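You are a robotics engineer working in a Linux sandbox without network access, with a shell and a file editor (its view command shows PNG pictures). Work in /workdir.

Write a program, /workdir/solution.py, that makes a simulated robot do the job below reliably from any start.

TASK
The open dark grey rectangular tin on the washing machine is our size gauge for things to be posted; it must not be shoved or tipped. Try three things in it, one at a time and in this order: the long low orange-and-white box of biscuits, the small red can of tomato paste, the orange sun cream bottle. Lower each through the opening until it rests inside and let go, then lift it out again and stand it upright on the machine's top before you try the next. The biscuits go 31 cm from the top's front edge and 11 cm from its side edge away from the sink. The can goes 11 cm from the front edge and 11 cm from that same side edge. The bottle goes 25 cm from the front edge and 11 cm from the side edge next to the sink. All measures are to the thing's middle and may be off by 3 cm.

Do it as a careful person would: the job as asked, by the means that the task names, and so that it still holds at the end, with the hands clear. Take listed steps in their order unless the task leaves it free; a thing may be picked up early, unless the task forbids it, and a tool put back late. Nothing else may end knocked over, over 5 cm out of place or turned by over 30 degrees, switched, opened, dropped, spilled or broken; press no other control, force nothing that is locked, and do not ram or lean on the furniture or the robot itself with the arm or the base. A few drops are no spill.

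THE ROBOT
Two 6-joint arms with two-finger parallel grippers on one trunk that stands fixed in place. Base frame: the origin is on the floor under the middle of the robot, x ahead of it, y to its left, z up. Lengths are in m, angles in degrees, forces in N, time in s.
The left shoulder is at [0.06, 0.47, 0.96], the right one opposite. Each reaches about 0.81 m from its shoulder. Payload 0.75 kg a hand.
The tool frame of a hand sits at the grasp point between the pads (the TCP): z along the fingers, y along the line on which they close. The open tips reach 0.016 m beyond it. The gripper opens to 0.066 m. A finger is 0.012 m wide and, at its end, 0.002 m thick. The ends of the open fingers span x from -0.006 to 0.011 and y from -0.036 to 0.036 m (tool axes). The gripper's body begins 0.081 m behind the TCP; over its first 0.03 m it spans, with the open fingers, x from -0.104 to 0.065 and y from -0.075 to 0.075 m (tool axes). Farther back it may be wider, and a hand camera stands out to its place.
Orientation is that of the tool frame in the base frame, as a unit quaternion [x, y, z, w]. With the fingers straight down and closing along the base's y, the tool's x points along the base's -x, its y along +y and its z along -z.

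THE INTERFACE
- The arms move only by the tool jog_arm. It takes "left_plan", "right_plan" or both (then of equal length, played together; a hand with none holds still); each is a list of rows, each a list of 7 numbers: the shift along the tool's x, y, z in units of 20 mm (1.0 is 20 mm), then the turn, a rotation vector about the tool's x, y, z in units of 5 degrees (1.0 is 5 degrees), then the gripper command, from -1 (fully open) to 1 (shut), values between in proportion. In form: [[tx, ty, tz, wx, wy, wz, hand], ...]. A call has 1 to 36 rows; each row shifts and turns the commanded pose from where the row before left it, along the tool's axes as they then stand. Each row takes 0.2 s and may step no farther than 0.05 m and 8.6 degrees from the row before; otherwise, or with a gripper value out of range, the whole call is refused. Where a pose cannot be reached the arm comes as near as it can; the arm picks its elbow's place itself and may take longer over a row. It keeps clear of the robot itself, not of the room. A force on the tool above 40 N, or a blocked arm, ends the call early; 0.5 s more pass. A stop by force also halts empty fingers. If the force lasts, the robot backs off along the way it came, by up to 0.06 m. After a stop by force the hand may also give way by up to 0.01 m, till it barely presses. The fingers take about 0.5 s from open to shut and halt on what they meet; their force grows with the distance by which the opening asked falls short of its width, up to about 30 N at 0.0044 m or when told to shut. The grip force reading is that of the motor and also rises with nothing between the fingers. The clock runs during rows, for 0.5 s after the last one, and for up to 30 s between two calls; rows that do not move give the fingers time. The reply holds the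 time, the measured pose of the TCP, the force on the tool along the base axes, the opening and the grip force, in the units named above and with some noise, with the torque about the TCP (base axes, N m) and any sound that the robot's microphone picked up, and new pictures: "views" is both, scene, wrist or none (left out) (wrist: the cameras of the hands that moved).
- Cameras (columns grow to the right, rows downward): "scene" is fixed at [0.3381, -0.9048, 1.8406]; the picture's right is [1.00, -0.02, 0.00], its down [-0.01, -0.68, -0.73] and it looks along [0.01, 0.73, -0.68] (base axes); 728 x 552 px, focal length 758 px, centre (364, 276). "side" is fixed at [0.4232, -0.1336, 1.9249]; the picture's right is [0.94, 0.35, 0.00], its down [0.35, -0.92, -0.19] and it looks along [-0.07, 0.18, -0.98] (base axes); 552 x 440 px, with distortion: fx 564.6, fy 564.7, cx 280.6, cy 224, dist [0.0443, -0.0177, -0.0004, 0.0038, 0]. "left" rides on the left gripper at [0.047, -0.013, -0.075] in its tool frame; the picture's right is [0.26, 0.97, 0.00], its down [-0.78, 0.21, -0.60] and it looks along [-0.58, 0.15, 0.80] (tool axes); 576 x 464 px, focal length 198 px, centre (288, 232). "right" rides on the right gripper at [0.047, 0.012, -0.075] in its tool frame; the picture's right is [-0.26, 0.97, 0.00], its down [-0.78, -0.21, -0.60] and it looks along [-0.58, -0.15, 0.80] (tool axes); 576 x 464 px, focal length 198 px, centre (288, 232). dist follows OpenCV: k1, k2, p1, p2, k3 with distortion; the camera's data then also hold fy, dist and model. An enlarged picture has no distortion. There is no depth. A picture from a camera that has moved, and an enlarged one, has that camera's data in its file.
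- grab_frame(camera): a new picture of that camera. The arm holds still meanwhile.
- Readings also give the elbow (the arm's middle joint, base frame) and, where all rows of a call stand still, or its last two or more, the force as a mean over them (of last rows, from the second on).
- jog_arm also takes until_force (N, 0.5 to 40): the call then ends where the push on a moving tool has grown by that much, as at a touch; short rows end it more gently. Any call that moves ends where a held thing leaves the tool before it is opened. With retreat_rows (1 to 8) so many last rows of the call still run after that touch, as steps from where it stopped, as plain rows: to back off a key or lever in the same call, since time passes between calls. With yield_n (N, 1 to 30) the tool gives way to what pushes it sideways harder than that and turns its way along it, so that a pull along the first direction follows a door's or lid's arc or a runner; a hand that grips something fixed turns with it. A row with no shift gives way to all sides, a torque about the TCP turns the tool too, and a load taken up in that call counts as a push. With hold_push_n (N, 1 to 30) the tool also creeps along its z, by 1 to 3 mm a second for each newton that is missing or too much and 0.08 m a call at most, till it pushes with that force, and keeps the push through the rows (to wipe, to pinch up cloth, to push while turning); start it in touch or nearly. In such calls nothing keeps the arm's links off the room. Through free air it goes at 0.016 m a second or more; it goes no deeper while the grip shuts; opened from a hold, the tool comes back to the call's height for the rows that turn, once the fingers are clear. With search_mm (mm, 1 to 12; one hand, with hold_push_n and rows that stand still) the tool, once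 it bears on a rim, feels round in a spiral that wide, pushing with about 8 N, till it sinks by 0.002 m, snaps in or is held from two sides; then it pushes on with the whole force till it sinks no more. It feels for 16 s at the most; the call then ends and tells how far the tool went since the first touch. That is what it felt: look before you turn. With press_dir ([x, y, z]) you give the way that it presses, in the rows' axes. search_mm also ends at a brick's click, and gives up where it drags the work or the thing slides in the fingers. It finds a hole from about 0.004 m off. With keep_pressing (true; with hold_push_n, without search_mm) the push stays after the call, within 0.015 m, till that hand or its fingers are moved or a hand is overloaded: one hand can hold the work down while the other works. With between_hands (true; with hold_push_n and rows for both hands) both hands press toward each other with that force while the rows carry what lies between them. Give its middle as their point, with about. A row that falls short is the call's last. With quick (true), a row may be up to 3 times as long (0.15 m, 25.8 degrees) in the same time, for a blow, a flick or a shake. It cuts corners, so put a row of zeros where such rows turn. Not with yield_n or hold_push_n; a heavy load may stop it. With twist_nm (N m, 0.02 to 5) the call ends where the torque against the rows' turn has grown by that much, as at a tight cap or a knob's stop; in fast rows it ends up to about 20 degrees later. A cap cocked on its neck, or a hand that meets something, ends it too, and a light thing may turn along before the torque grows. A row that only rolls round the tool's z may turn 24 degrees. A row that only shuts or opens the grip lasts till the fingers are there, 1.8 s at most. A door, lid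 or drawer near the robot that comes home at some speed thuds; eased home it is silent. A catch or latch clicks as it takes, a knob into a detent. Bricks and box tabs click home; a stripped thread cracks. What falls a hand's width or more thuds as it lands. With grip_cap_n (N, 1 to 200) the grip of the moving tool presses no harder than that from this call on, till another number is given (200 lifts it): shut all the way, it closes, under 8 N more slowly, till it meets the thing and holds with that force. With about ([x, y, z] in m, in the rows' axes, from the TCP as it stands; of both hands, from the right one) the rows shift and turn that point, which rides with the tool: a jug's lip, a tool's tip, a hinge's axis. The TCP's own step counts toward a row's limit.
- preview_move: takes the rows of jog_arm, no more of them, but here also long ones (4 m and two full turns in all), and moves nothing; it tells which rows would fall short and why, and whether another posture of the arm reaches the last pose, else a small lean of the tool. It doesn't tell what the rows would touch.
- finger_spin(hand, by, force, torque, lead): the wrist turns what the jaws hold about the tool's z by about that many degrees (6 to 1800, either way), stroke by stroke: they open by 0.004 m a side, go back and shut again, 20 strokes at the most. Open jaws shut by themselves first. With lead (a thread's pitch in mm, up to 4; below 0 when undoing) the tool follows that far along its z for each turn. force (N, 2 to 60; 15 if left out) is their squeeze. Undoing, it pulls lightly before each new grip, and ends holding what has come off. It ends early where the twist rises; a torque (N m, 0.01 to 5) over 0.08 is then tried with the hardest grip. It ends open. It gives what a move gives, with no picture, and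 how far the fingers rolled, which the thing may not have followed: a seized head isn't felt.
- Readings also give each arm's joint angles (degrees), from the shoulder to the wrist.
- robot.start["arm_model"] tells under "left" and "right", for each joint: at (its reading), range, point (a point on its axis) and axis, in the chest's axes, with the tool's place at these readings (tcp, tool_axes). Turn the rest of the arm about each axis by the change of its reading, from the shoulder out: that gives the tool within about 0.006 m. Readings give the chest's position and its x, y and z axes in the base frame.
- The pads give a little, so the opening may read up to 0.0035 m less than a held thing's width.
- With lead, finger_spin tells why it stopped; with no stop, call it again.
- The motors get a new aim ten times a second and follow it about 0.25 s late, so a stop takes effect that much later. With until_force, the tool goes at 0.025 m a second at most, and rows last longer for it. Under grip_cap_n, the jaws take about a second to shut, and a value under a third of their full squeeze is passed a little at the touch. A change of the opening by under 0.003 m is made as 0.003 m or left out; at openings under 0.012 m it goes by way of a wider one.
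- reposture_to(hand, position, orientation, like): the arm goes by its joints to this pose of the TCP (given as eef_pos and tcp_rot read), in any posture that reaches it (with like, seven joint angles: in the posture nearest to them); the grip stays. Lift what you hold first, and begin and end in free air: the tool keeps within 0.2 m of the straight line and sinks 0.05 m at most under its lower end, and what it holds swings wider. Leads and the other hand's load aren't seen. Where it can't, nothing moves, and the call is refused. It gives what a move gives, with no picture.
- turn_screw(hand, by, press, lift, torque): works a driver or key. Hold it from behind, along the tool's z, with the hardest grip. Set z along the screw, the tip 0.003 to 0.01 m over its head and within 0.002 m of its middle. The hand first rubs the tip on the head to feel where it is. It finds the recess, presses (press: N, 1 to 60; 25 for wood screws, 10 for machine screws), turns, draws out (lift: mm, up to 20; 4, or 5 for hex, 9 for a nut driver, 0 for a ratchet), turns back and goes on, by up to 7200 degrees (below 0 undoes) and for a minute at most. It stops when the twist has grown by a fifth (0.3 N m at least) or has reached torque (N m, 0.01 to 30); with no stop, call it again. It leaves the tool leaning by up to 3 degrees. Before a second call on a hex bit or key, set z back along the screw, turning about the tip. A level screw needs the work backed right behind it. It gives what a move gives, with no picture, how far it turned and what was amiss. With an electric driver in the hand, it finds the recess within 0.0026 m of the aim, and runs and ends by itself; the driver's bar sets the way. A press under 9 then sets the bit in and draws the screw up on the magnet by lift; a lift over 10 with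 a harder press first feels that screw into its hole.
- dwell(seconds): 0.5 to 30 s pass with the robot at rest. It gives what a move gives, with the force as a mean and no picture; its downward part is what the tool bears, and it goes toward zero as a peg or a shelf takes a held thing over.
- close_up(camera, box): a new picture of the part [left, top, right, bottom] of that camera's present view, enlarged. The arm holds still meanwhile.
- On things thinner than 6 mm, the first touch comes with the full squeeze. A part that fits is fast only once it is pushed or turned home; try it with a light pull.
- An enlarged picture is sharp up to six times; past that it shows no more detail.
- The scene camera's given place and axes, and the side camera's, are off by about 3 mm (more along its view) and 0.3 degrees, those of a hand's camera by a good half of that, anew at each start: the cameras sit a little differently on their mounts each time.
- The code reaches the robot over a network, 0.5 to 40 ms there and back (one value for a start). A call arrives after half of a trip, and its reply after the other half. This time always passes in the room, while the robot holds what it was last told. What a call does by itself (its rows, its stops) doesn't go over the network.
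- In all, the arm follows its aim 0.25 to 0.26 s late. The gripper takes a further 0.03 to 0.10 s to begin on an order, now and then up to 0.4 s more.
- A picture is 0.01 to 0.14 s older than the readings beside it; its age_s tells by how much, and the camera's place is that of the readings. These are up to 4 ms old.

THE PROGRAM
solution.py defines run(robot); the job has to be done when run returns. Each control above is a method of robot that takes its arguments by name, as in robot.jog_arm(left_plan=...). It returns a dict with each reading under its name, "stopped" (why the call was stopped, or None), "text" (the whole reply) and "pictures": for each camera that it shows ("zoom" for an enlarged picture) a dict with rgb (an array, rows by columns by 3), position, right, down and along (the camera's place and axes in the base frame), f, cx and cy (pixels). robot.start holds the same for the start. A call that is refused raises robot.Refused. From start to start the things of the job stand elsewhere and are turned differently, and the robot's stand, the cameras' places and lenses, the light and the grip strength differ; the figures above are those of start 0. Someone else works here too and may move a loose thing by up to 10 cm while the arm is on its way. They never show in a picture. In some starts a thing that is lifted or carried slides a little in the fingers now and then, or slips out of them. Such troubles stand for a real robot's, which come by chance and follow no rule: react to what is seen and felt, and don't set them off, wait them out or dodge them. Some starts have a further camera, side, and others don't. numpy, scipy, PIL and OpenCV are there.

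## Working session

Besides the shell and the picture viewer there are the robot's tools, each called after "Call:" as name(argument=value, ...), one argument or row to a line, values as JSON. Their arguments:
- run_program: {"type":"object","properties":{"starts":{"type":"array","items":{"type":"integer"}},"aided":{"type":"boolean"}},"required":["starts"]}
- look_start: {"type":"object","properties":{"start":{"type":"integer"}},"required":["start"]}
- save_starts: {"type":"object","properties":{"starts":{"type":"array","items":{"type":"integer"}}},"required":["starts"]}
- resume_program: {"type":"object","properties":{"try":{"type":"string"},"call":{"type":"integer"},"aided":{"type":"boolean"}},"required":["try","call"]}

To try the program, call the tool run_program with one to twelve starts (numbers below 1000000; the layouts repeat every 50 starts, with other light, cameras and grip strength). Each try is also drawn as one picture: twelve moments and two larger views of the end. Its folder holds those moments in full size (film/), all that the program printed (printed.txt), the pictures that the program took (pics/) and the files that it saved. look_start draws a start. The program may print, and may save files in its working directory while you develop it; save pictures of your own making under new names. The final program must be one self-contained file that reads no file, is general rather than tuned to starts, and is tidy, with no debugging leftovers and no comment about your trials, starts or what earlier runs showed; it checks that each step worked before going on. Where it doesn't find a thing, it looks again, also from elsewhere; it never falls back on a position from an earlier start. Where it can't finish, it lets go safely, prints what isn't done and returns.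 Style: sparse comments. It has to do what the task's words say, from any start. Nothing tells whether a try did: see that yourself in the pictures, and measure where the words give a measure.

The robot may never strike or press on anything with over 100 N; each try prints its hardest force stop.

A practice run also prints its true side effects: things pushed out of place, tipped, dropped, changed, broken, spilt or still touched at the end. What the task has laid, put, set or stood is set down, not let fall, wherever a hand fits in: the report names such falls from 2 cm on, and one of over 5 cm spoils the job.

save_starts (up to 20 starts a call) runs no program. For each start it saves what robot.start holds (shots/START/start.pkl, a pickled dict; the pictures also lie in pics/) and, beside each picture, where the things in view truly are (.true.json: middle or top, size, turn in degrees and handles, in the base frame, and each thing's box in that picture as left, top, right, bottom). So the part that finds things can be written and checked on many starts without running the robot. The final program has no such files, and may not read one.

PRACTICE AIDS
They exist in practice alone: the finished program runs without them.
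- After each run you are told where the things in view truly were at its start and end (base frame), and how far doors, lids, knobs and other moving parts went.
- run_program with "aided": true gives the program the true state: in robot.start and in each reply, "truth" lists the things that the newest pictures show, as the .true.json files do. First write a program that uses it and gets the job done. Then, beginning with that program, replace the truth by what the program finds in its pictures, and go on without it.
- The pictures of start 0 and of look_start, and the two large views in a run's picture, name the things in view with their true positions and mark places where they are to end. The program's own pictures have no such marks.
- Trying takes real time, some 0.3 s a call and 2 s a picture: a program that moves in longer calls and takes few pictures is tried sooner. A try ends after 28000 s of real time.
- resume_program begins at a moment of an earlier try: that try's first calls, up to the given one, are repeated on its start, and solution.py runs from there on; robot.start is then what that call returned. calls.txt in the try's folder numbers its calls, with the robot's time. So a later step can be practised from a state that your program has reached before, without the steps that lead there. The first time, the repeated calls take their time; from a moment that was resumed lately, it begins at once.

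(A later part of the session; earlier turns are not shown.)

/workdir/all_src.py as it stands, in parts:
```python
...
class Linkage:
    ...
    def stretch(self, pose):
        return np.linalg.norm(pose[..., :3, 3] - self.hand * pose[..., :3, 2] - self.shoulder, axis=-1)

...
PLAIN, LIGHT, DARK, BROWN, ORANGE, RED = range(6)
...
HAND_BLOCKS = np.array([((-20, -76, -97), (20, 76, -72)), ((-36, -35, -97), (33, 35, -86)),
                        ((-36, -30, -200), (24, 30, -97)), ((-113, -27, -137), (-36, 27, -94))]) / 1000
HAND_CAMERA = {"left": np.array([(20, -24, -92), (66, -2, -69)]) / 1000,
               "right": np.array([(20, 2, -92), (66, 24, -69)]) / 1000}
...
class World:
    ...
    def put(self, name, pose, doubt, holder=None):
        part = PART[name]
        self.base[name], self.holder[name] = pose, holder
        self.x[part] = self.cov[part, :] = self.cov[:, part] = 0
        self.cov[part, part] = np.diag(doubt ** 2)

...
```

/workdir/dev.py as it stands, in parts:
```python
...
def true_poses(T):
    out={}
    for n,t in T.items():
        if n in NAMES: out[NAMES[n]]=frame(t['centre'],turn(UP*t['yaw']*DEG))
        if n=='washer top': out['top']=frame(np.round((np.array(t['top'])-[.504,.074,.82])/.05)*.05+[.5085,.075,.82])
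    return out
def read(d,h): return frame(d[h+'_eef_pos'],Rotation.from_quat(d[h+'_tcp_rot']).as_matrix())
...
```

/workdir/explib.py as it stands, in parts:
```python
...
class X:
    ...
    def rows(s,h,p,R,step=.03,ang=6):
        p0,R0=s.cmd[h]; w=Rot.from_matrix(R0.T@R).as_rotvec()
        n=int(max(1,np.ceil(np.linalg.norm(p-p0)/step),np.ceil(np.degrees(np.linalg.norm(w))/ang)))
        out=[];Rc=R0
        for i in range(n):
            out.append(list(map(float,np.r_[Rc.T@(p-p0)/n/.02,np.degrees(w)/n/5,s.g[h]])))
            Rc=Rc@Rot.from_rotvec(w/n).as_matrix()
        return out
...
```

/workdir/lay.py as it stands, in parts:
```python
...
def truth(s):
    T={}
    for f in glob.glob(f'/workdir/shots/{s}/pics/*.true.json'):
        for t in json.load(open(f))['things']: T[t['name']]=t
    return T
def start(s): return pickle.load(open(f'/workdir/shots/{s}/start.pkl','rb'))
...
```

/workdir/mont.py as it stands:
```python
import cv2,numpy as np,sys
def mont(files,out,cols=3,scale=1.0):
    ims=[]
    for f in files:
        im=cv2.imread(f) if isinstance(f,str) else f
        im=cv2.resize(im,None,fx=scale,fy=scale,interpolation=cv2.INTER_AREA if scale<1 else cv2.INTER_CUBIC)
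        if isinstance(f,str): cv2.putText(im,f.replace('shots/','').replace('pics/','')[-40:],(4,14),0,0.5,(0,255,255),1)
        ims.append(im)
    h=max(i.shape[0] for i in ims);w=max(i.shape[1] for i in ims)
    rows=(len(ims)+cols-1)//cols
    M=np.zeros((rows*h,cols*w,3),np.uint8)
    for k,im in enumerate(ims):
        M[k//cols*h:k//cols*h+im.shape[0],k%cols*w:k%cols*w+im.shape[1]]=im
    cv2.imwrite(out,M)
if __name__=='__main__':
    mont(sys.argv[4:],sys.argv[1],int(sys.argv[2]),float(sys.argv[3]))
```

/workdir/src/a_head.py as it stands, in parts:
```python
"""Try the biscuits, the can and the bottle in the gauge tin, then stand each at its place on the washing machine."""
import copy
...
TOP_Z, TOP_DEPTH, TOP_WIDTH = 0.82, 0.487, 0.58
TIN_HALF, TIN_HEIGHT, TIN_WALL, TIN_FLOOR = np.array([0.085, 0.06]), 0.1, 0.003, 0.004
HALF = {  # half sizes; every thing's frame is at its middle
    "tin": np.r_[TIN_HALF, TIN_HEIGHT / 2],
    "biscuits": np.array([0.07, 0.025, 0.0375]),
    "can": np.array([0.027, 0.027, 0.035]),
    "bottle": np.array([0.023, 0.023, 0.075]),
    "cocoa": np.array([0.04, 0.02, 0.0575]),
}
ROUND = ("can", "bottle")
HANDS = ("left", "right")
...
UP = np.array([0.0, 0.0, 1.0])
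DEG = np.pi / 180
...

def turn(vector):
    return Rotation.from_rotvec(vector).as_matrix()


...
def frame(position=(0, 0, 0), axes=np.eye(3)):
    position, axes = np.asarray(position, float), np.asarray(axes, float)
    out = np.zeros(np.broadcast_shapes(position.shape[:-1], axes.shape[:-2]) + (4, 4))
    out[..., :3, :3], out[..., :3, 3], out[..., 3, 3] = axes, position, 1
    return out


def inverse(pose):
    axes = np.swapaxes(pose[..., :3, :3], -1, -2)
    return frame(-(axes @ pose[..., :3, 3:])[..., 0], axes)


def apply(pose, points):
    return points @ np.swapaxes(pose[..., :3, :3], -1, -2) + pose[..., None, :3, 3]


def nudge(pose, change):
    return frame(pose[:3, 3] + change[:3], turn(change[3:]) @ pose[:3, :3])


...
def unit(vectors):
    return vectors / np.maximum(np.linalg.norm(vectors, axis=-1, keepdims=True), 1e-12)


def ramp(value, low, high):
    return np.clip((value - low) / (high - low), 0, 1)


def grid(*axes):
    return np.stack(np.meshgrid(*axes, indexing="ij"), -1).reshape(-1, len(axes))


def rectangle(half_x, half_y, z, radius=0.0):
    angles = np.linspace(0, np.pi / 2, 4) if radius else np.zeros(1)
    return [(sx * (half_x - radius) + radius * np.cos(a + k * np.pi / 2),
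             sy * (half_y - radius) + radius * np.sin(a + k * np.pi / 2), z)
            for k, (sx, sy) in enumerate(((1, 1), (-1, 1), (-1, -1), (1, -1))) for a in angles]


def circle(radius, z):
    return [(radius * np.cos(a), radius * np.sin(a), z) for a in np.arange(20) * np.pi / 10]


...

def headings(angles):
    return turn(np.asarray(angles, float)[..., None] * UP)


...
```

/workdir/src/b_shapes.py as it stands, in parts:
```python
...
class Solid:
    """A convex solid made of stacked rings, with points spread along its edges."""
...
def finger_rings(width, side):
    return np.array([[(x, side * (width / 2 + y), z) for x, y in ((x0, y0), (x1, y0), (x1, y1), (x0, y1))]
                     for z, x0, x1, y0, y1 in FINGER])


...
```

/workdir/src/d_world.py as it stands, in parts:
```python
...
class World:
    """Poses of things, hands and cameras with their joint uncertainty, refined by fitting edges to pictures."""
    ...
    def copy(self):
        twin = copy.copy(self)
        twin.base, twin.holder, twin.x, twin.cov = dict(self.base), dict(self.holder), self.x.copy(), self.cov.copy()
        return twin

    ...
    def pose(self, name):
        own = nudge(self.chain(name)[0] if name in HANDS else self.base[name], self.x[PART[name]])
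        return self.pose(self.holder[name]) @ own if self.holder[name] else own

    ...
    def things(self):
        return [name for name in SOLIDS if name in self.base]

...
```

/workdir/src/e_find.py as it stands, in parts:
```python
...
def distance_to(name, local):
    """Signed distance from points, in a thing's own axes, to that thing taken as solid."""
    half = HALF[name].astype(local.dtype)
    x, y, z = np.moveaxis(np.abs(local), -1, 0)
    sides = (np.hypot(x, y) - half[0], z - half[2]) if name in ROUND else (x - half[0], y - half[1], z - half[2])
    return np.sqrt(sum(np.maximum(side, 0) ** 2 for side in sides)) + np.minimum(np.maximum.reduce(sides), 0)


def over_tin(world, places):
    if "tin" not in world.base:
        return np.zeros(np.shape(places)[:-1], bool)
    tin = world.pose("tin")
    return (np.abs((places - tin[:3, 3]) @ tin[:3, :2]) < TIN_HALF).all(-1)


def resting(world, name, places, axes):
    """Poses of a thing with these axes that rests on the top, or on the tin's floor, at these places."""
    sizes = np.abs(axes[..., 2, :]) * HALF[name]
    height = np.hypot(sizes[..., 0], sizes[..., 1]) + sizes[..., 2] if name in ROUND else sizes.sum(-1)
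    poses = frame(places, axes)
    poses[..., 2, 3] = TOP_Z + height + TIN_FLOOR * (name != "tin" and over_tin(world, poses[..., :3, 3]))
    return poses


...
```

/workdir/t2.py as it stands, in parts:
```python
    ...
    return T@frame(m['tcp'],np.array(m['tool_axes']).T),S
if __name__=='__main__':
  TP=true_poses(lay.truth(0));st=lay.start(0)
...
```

```bash
cd /workdir; python3 -c "import scipy,numpy;print(scipy.__version__,numpy.__version__)"
python3 - <<'E'
import re
s=open('src/a_head.py').read()
s=s.replace('''def turn(vector):
    return Rotation.from_rotvec(vector).as_matrix()
''','''def turn(vectors):
    return Rotation.from_rotvec(np.reshape(vectors, (-1, 3))).as_matrix().reshape(np.shape(vectors) + (3,))
''')
s=s.replace('''def nudge(pose, change):''','''def carried(poses, point):
    return (poses[..., :3, :3] @ point[..., None])[..., 0] + poses[..., :3, 3]


def nudge(pose, change):''')
open('src/a_head.py','w').write(s)
E
cat > src/f_plan.py <<'E'
# ---------------------------------------------------------------- planning

REACH = 0.596  # from the shoulder to the wrist
DOWN = np.diag([-1.0, 1, -1])
PAD = np.array([0.0025, 0, 0.01])  # where the fingers touch, in tool axes
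PLAY = 0.009  # how much wider than a thing the fingers stand around it
RIM = TOP_Z + TIN_HEIGHT
GRIP_LEVELS = {"biscuits": (0.015, 0.029), "can": (0.012, 0.025), "bottle": (0.008, 0.026)}  # above the middle
ANGLE_LIMITS = np.array([(-110, 13, 0, -110, 28, -130), (110, 120, 145, 110, 116, 130)]) * DEG


def thickness(name):
    return 2 * HALF[name][1]


def padded(points, radius):
    return np.c_[points, np.full(len(points), radius)]


def hand_cloud(hand, width):
    """Points on the gripper, each with a radius."""
    parts = [padded(Solid(finger_rings(width, side)[[0, 1, 2, 4]], PLAIN, 0.008).points, 0) for side in (1, -1)]
    for low, high in (*HAND_BLOCKS, HAND_CAMERA[hand]):
        points = grid(*(np.linspace(a, b, 2 + int((b - a) / 0.028)) for a, b in zip(low, high)))
        parts.append(padded(points[((points == low) | (points == high)).any(1)], 0.006))
    return np.concatenate(parts)


def thing_cloud(name):
    x, y, z = HALF[name]
    return padded(np.concatenate([circle(x, level)[::2] if name in ROUND else rectangle(x, y, level)
                                  for level in np.linspace(-z, z, 5)]
                                 + ([] if name in ROUND else [grid(np.linspace(-x, x, 9), (-y, y), [-z])])), 0)


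def clearance(world, poses, cloud, skip, inside=False):
    """For each pose of a cloud, its distance from the things; inside tells that it goes down into the tin."""
    points, radii = cloud[:, :3].astype(np.float32), cloud[:, 3].astype(np.float32)
    span = np.linalg.norm(points, axis=1).max() + 0.04
    least = np.full(len(poses), 0.1)
    for name in set(world.things()) - {"top", skip}:
        local = (inverse(world.pose(name)) @ poses).astype(np.float32)
        near = distance_to(name, local[:, :3, 3]) < span
        local = apply(local[near], points)
        if name == "tin" and inside:
            wall = (TIN_HALF - TIN_WALL - np.abs(local[..., :2])).min(-1)
            above = local[..., 2] - TIN_HEIGHT / 2
            away = np.hypot(np.maximum(wall, 0), np.maximum(above, 0)) + np.minimum(np.maximum(wall, above), 0)
        else:
            away = distance_to(name, local)
        least[near] = np.minimum(least[near], (away - radii).min(1))
    return least


def room_clearance(world, poses, cloud):
    """The same for the machine's top, the wall behind it and the sink unit beside it."""
    x, y, z = np.moveaxis(apply(inverse(world.pose("top")) @ poses, cloud[:, :3]), -1, 0)
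    sink = np.maximum(y + TOP_WIDTH / 2 + 0.02, np.minimum(z - 0.13, np.maximum(y + 0.42, -0.1 - x)))
    return (np.minimum.reduce([z, TOP_DEPTH / 2 + 0.05 - x, sink]) - cloud[:, 3]).min(1)


def crowding(distance):
    return 24 * np.exp(-np.maximum(distance, -0.02) / 0.004) + 3 * np.exp(-distance / 0.015)


def raised(link, tools, pivot, heights, reach=REACH):
    """Tool poses lifted straight up, and how far they must lean about a point in the hand to stay in reach."""
    tools = frame(np.asarray(heights)[..., None] * UP) @ tools
    centre = carried(tools, pivot)
    wrist, home = carried(tools, -link.hand * UP) - centre, link.shoulder - centre
    a, b = np.linalg.norm(wrist, axis=-1), np.linalg.norm(home, axis=-1)
    allowed = np.arccos(np.clip((a * a + b * b - reach ** 2) / (2 * a * b), -1, 1))
    lean = np.maximum(np.arccos(np.clip((wrist * home).sum(-1) / (a * b), -1, 1)) - allowed, 0)
    return frame(centre, turn(unit(np.cross(wrist, home)) * lean[..., None])) @ frame(-centre) @ tools, lean


def foot(name, poses):
    """The point under the middle of a thing, level with its lowest part."""
    return poses[..., :3, 3] - half_height(name, poses[..., :3, :3])[..., None] * UP


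def strain(link, name, poses, grasps):
    """The cost, for the arm alone, of holding a thing at these poses and of lifting it from there."""
    tools, pivot = poses @ grasps, carried(inverse(poses @ grasps), foot(name, poses))
    cost = 0.5 * ramp(link.stretch(tools), 0.54, REACH) ** 2
    for height, easy in ((0, 1.0), (0.125, 11)):
        lifted, lean = raised(link, tools, pivot, height)
        angles = link.angles(lifted)
        beyond = np.maximum(np.maximum(ANGLE_LIMITS[0] - angles, angles - ANGLE_LIMITS[1]), 0)
        cost += (lean / (easy * DEG)) ** 2 + ((beyond / (2 * DEG)) ** 2).sum(-1) + 0.1 * angles[:, 5] ** 2
    return cost


def tightness(world, hand, name, poses, grasps, inside):
    """The least clearance met in taking or leaving a thing at these poses."""
    link, tools = world.links[hand], poses @ grasps
    pivot = carried(inverse(tools), foot(name, poses))
    wide, shut = hand_cloud(hand, thickness(name) + PLAY), hand_cloud(hand, thickness(name))
    own = apply(grasps, wide[wide[:, 3] > 0, :3])
    least = [room_clearance(world, tools, wide), distance_to(name, own).min(1) - 0.004,
             clearance(world, tools, wide, name, inside)]
    for height in (0, 0.035, 0.07, 0.1):
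        lifted = raised(link, tools, pivot, height)[0]
        least.append(clearance(world, lifted @ inverse(grasps), thing_cloud(name), name, inside))
        if height == 0.035:
            least.append(clearance(world, lifted, shut, name, inside))
    return np.minimum.reduce(least)


def evolve(cost, low, high, rounds=9):
    """The cheapest parameters found between the bounds. cost may skip rows that it knows to exceed a limit."""
    random = np.random.default_rng(0)
    pool, costs, limit = np.zeros((0, len(low))), np.zeros(0), 60
    fresh = random.uniform(low, high, (3000, len(low)))
    for step in range(rounds):
        pool, costs = np.r_[pool, fresh], np.r_[costs, cost(fresh, limit)]
        best = np.argsort(costs)[:60 - 5 * step]
        pool, costs, limit = pool[best], costs[best], costs[best[-1]]
        parents = pool[random.integers(len(pool), size=600)]
        change = random.normal(size=parents.shape) * (random.random(parents.shape) < 0.4)
        fresh = np.clip(parents + change * (high - low) * 0.25 * 0.72 ** step, low, high)
    return pool[0], costs[0]


class Target:
    """A region of the top or of the tin's floor where a thing may be stood."""

    def __init__(self, kind, name):
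        self.kind, self.name, self.anchor = kind, name, "tin" if kind == "tin" else "top"
        self.centre = np.array(GOALS[name]) if kind == "goal" else np.zeros(2)
        self.half = {"tin": TIN_HALF - HALF[name][:2], "goal": np.full(2, 0.018),
                     "halfway": np.array([TOP_DEPTH, TOP_WIDTH]) / 2 - HALF[name][0] - 0.03}[kind]

    def poses(self, world, spots):
        """Upright poses from rows of x, y and heading."""
        anchor, heading = world.pose(self.anchor), spots[..., 2]
        if self.kind == "tin" and self.name not in ROUND:
            heading = np.round(heading / np.pi) * np.pi
        places = carried(anchor, (self.centre + spots[..., :2]) @ np.eye(2, 3))
        return resting(world, self.name, places, anchor[:3, :3] @ headings(heading))

    def cost(self, world, hand, spots, poses):
        if self.kind != "halfway":
            return (np.linalg.norm(spots[:, :2], axis=1) / (0.008 if self.kind == "goal" else 0.03)) ** 2
        way = (poses[:, :3, 3] - world.links[other_hand(hand)].shoulder)[:, :2]
        askew = 0 if self.name in ROUND else 3 * (unit(way) * poses[:, :2, 1]).sum(1) ** 2
        return (np.maximum(np.linalg.norm(way, axis=1) - 0.5, 0) / 0.06) ** 2 + askew


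class Move:
    """One hand taking a thing from where it is to a target: the grasp, the spot and what they cost."""

    def __init__(self, world, hand, target):
        self.hand, self.name, self.target = hand, target.name, target
        along = 0 if self.name in ROUND else 0.03
        low = np.r_[-target.half, -np.pi, -np.pi, -10 * DEG, -10 * DEG, -along, GRIP_LEVELS[self.name][0]]
        high = np.r_[target.half, np.pi, np.pi, 10 * DEG, 62 * DEG, along, GRIP_LEVELS[self.name][1]]
        best, self.cost = evolve(lambda rows, limit: self.rate(world, rows, limit), low, high)
        self.best = best  # DEV
        self.grasp, self.spot = self.grasps(best[None])[0], self.spots(best[None])[0]

    def grasps(self, rows):
        """Tool poses in the thing's axes."""
        heading, roll, pitch, along, level = rows[:, 3:].T
        if self.name not in ROUND:
            heading = np.round(heading / np.pi) * np.pi
        axes = Rotation.from_euler("ZXY", np.c_[heading, roll, -pitch]).as_matrix() @ DOWN
        return frame(np.c_[along, 0 * along, level] - axes @ PAD, axes)

    def spots(self, rows):
        return rows[:, :3] - rows[:, 3:4] * UP * (self.name in ROUND)

    def rate(self, world, rows, limit):
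        roll, pitch, along, level = rows[:, 4:].T
        cost = ((roll / (4 * DEG)) ** 2 + (pitch / (30 * DEG)) ** 2 + (along / 0.012) ** 2
                + (1 if self.name == "bottle" else 6) * ramp(level, *GRIP_LEVELS[self.name]) ** 2)
        return self.rate_ends(world, self.grasps(rows), self.spots(rows), cost, limit, True)

    def rate_ends(self, world, grasps, spots, cost, limit, both):
        places = self.target.poses(world, spots)
        ends = [(places, self.target.kind == "tin")]
        if both:
            now = world.pose(self.name)
            ends.append((np.broadcast_to(now, places.shape), over_tin(world, now[:3, 3])))
        cost = cost + self.target.cost(world, self.hand, spots, places)
        cost += sum(strain(world.links[self.hand], self.name, poses, grasps) for poses, _ in ends)
        hopeful = np.argsort(cost)[:300]
        hopeful = hopeful[cost[hopeful] < limit]
        extra = np.full(len(cost), 1e4)
        extra[hopeful] = sum(crowding(tightness(world, self.hand, self.name, poses[hopeful], grasps[hopeful], inside))
                             for poses, inside in ends)
        return cost + extra

    def adapt(self, world):
        """Chooses the spot anew for the way the thing lies in the hand."""
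        self.grasp = inverse(world.pose(self.name)) @ world.pose(self.hand)
        high = np.r_[self.target.half, np.pi]
        self.spot, self.cost = evolve(lambda spots, limit: self.rate_ends(
            world, np.broadcast_to(self.grasp, (len(spots), 4, 4)), spots, 0, limit, False), -high, high, 6)

    def place(self, world):
        return self.target.poses(world, self.spot)


def plan_move(world, target, detour_cost):
    """The next move toward a target: straight there, or halfway for the other hand to go on."""
    best = min((Move(world, hand, target) for hand in HANDS), key=lambda move: move.cost)
    total = best.cost
    for hand in HANDS:
        if total < detour_cost + 8:
            break
        first = Move(world, hand, Target("halfway", target.name))
        if first.cost + detour_cost < total:
            later = world.copy()
            later.put(target.name, first.place(world), np.ones(6))
            both = first.cost + detour_cost + Move(later, other_hand(hand), target).cost
            if both < total:
                best, total = first, both
    return best


E
python3 - <<'E'
s=open('/workdir/src/a_head.py').read()
s=s.replace('''ROUND = ("can", "bottle")''','''GOALS = {  # in the order of the job; x and y from the middle of the top, whose side at +y is away from the sink
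    "biscuits": (0.31 - TOP_DEPTH / 2, TOP_WIDTH / 2 - 0.11),
    "can": (0.11 - TOP_DEPTH / 2, TOP_WIDTH / 2 - 0.11),
    "bottle": (0.25 - TOP_DEPTH / 2, 0.11 - TOP_WIDTH / 2),
}
ROUND = ("can", "bottle")''')
s=s.replace('''def headings(angles):''','''def other_hand(hand):
    return HANDS[hand == HANDS[0]]


def headings(angles):''')
open('/workdir/src/a_head.py','w').write(s)
s=open('/workdir/src/e_find.py').read()
s=s.replace('''def resting(world, name, places, axes):
    """Poses of a thing with these axes that rests on the top, or on the tin's floor, at these places."""
    sizes = np.abs(axes[..., 2, :]) * HALF[name]
    height = np.hypot(sizes[..., 0], sizes[..., 1]) + sizes[..., 2] if name in ROUND else sizes.sum(-1)
    poses = frame(places, axes)
    poses[..., 2, 3] = TOP_Z + height + TIN_FLOOR * (name != "tin" and over_tin(world, poses[..., :3, 3]))
    return poses
''','''def half_height(name, axes):
    sizes = np.abs(axes[..., 2, :]) * HALF[name]
    return np.hypot(sizes[..., 0], sizes[..., 1]) + sizes[..., 2] if name in ROUND else sizes.sum(-1)


def resting(world, name, places, axes):
    """Poses of a thing with these axes that rests on the top, or on the tin's floor, at these places."""
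    poses = frame(places, axes)
    floor = TOP_Z + TIN_FLOOR * (name != "tin" and over_tin(world, poses[..., :3, 3]))
    poses[..., 2, 3] = floor + half_height(name, axes)
    return poses
''')
open('/workdir/src/e_find.py','w').write(s)
E
cat > t4.py <<'E'
from dev import *
import sys
def true_world(s):
    d=lay.start(s);w=World(d)
    for n,p in true_poses(lay.truth(s)).items(): w.put(n,p,np.ones(6)*1e-3)
    return w
if __name__=='__main__':
  for s in eval(sys.argv[1]):
    w=true_world(s);print('start',s)
    for n in GOALS:
        for kind in ('tin','goal'):
            for k in range(3):
                t=time.time();m=plan_move(w,Target(kind,n),3 if k==0 else 30);P=m.place(w);b=m.best
                c=[tightness(w,m.hand,n,p[None],m.grasp[None],bool(over_tin(w,p[:3,3])))[0]*1e3 for p in (w.pose(n),P)]
                le=[raised(w.links[m.hand],p@m.grasp,carried(inverse(p@m.grasp),foot(n,p)),np.array([0,.125]))[1]/DEG for p in (w.pose(n),P)]
                print('  %-8s %-7s %-5s cost %5.1f spot %4.0f %4.0f roll %3.0f pitch %3.0f along %3.0f depth %2.0f clear %4.1f %4.1f lean %.0f/%.0f %.0f/%.0f  %.1fs'%(n,m.target.kind,m.hand,m.cost,*b[:2]*1e3,*b[4:6]/DEG,b[6]*1e3,(HALF[n][2]-b[7])*1e3,*c,*le[0],*le[1],time.time()-t),flush=True)
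                w.put(n,P,np.ones(6)*1e-3)
                if m.target.kind==kind: break
E
export OMP_NUM_THREADS=1 OPENBLAS_NUM_THREADS=1; python3 t4.py "[0,19,15,7]"
```

```text
1.16.1 2.3.5
start 0
  biscuits tin     left  cost  10.7 spot   -1   -1 roll   1 pitch  -0 along  -2 depth 15 clear 52.8  5.3 lean 0/0 0/0  1.3s
  biscuits goal    left  cost  10.0 spot    0    1 roll   1 pitch  -0 along  -1 depth 12 clear  7.1 56.6 lean 0/0 0/5  1.3s
  can      tin     right cost   8.2 spot    5    5 roll  -3 pitch  12 along   0 depth 19 clear 10.7 11.7 lean 0/0 0/6  1.4s
  can      goal    left  cost   1.2 spot    0    0 roll  -1 pitch   0 along   0 depth 22 clear 21.4 41.1 lean 0/0 0/0  1.3s
  bottle   tin     right cost   3.1 spot    5    7 roll   0 pitch  21 along   0 depth 52 clear 21.5 21.5 lean 0/0 0/3  1.4s
  bottle   goal    right cost   2.9 spot    0   -1 roll  -0 pitch  21 along   0 depth 50 clear 23.4 23.4 lean 0/3 0/0  1.4s
start 19
  biscuits halfway left  cost   1.9 spot -144  -46 roll   2 pitch   8 along  -1 depth 22 clear 41.9 34.1 lean 0/0 0/3  3.7s
  biscuits tin     right cost  19.1 spot    7   -3 roll   3 pitch  25 along   7 depth 12 clear 39.2  3.3 lean 0/0 0/8  1.5s
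  biscuits halfway right cost  20.4 spot -144   28 roll   3 pitch  25 along   6 depth 12 clear  3.3 20.5 lean 0/8 0/2  3.1s
  biscuits goal    left  cost   0.6 spot   -0    1 roll  -0 pitch   9 along  -2 depth 22 clear 42.4 42.7 lean 0/0 0/1  1.1s
  can      tin     right cost  24.4 spot    5   12 roll  -7 pitch  21 along   0 depth 12 clear 15.4  3.5 lean 0/0 1/9  3.0s
  can      halfway right cost  21.1 spot -186   59 roll  -7 pitch  21 along   0 depth 11 clear  5.0 47.4 lean 1/9 0/0  3.4s
  can      goal    left  cost   0.4 spot   -0    0 roll   0 pitch   0 along   0 depth 22 clear 41.5 41.5 lean 0/0 0/0  1.3s
  bottle   tin     right cost   3.9 spot    7   -4 roll  -1 pitch  32 along   0 depth 52 clear 22.1 22.1 lean 0/0 0/4  1.5s
  bottle   goal    right cost   3.8 spot   -0   -0 roll  -0 pitch  33 along   0 depth 52 clear 21.1 22.4 lean 0/4 0/0  1.4s
start 15
  biscuits tin     left  cost  20.5 spot   -4   -5 roll  -6 pitch  22 along  -6 depth 11 clear 42.2  4.2 lean 0/0 1/9  3.4s
  biscuits goal    left  cost  20.0 spot   -1    2 roll  -6 pitch  22 along  -5 depth 11 clear  4.2 41.2 lean 1/9 0/0  3.0s
  can      halfway right cost   3.4 spot -186  -53 roll  -3 pitch   3 along   0 depth 22 clear 15.5 39.6 lean 0/1 0/1  3.6s
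  can      tin     left  cost   4.0 spot   -9    6 roll   2 pitch  10 along   0 depth 20 clear 42.4 14.1 lean 0/0 0/9  1.5s
  can      goal    left  cost   3.9 spot    1    1 roll  -0 pitch  11 along   0 depth 20 clear 13.6 42.6 lean 0/9 0/0  1.5s
  bottle   tin     right cost   5.3 spot  -12    6 roll   0 pitch  36 along   0 depth 56 clear 20.7 17.8 lean 0/0 0/5  1.5s
  bottle   goal    right cost   4.3 spot    0    0 roll  -0 pitch  36 along   0 depth 52 clear 20.1 24.0 lean 0/5 0/0  2.0s
start 7
  biscuits tin     left  cost  12.6 spot   -1   -4 roll  -3 pitch   4 along   2 depth 14 clear 52.7  5.8 lean 0/0 0/8  3.9s
  biscuits goal    left  cost  11.7 spot    0    0 roll  -3 pitch   3 along   3 depth 14 clear  6.0 53.0 lean 0/8 0/0  2.8s
  can      halfway right cost   5.2 spot -186    8 roll  -0 pitch  47 along   0 depth 22 clear 18.2 39.0 lean 0/6 0/0  3.8s
  can      tin     left  cost   2.1 spot   -3    6 roll   0 pitch   6 along   0 depth 23 clear 40.4 17.4 lean 0/0 0/5  1.4s
  can      goal    left  cost   1.9 spot    0   -0 roll   0 pitch   4 along   0 depth 22 clear 19.7 41.2 lean 0/6 0/0  1.6s
  bottle   tin     left  cost   3.5 spot    2   -3 roll   0 pitch  34 along   0 depth 55 clear 21.7 21.7 lean 0/1 0/0  1.4s
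  bottle   goal    left  cost   4.2 spot   -1    0 roll  -0 pitch  35 along   0 depth 53 clear 23.2 23.2 lean 0/0 0/6  1.4s
```

```bash
cd /workdir; cat runs/004_start0/calls.txt | head -20; grep -h -i -B1 -A3 "short\|reach" runs/00*/printed.txt | cut -c1-400 | head -40; cat exp2.py | head -60
```

```text
1 3.6 s jog_arm
2 6.5 s jog_arm
3 8.2 s jog_arm
4 9.0 s jog_arm
5 9.7 s jog_arm
6 9.8 s close_up
7 11.5 s jog_arm
8 11.5 s close_up
9 11.6 s grab_frame
10 13.1 s jog_arm
11 13.1 s close_up
12 13.2 s grab_frame
13 14.9 s jog_arm
14 14.9 s close_up
15 15.0 s grab_frame
16 19.1 s jog_arm
17 21.3 s jog_arm
18 22.1 s jog_arm
19 22.1 s close_up
20 23.2 s jog_arm
1.00 times; it has an f, cx and cy of its own {'position': array([0.4019, 0.2399, 1.128 ]), 'right': array([-0.2601,  0.9656,  0.0025]), 'down': array([0.7768, 0.2078, 0.5945]), 'along': array([ 0.5735,  0.1566, -0.8041]), 'f': 197.6, 'cx': 288.0, 'cy': 232.0, 'age_s': 0.095, 'rgb': (464, 576, 3)}
0.53 every row is in reach
0.56 every row is in reach
0.58 every row is in reach
0.59 every row is in reach
0.6 left hand would fall short: row 8 (row 8: joint 2 at its end (1 is at the shoulder); short by 0.013 m and 2.0 degrees; no clear posture reaches the last pose from here; it does with the tool turned by [-9.0, -12.0, 0.0] degrees about the base axes)
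0.62 left hand would fall short: row 8, 9 (row 8: the arm is stretched; short by 0.022 m and 3.0 degrees; no clear posture reaches the last pose from here; it does with the tool turned by [4.0, -30.0, 0.0] degrees about the base axes)
{'stopped': None, 'text': 'left hand would fall short: row 8, 9 (row 8: the arm is stretched; short by 0.022 m and 3.0 degrees; no clear posture reaches the last pose from here; it does with the tool turned by [4.0, -30.0, 0.0] degrees about the base axes)', 'left hand would fall short': 'row 8, 9 (row 8: the arm is stretched; short by 0.022 m and 3.0 degrees; no clear posture reaches the last pos
left t 12.1 cmd [0.46 0.17 1.  ] err mm [-1.2  2.3  0.9] rot [0.07 0.22 0.38] F [-16.1, 13.2, -4.9] w 0.066 0.0 None [36.7, 29.3, 0.0, 59.2, 0.1, 91.8, 0.1]
left t 13.2 cmd [0.484 0.152 1.   ] err mm [-0.3  1.1  0.9] rot [-0.15 -0.07  0.28] F [-23.0, 17.4, -10.0] w 0.066 0.0 None [36.8, 38.0, 0.0, 44.1, 0.1, 97.8, 0.0]
left t 14.2 cmd [0.5  0.14 1.  ] err mm [-0.4  1.   2.2] rot [-0.11  0.04  0.28] F [-23.2, 18.3, -9.9] w 0.066 0.1 None [36.8, 47.2, 0.0, 26.9, 0.1, 105.9, 0.1]
def settle(x,h,p,R):
    p=np.array(p,float); x.go(h,p,R)
def run(robot):
    x=X(robot); h='left'
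    x.go('right',[.2,-.5,1.15],ori(0))
    sd=robot.start['pictures']['scene']
    c=np.array([.5,.15,1.1])
    v=c-sd['position'];v/=np.linalg.norm(v)
    z=np.array([0,0,-1.]);z-=v*(z@v);z/=np.linalg.norm(z)
    for k,(xa) in enumerate((np.cross(z,v) if np.cross(z,v)[0]<0 else np.cross(v,z),v)):
        R=np.c_[xa,np.cross(z,xa),z]
        x.g[h]=-1.
        settle(x,h,c+z*.06,R)
        u,w=proj(sd,c)
        x.snap('scene',[u-85,w-68,u+85,w+68],'geo')
        if k==1:
            for g in (-.5,0,1):
                x.g[h]=g; x.go(h,*x.cmd[h],still=4); x.snap('scene',[u-85,w-68,u+85,w+68],'geo'); x.snap('left',tag='fing')
    x.g[h]=-1
    x.go(h,[.4,.2,1.15],ori(-30))
    for p,yaw,pit,roll in (([.33,.1,1.1],-50,0,0),([.33,.1,1.02],-50,0,0),([.33,.08,1.0],0,0,0),([.36,.08,1.0],-90,0,0),([.36,.08,1.02],-90,20,0),([.36,.08,1.02],-50,30,0),([.40,.26,1.0],-90,0,0),([.45,.26,1.0],-90,0,15),([.45,.26,1.0],0,0,0),([.45,.26,1.0],80,0,0),([.47,.1,1.0],-40,0,0),([.47,.0,1.05],-48,20,0)):
        x.go(h,p,ori(yaw,pit,roll)); x.snap(h,tag='w')
    x.go(h,[.2,.5,1.15],ori(0))
    for n,b in (('bottle',[365,340,425,440]),('can',[425,380,490,450]),('box',[380,195,465,285]),('tin',[295,250,425,350]),('top',[280,180,630,480])): x.snap('scene',b,n)
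    for n,b in (('tin',[225,155,355,265]),('can',[245,310,345,390]),('top',[180,70,540,440])): x.snap('side',b,n)
    x.save()
```

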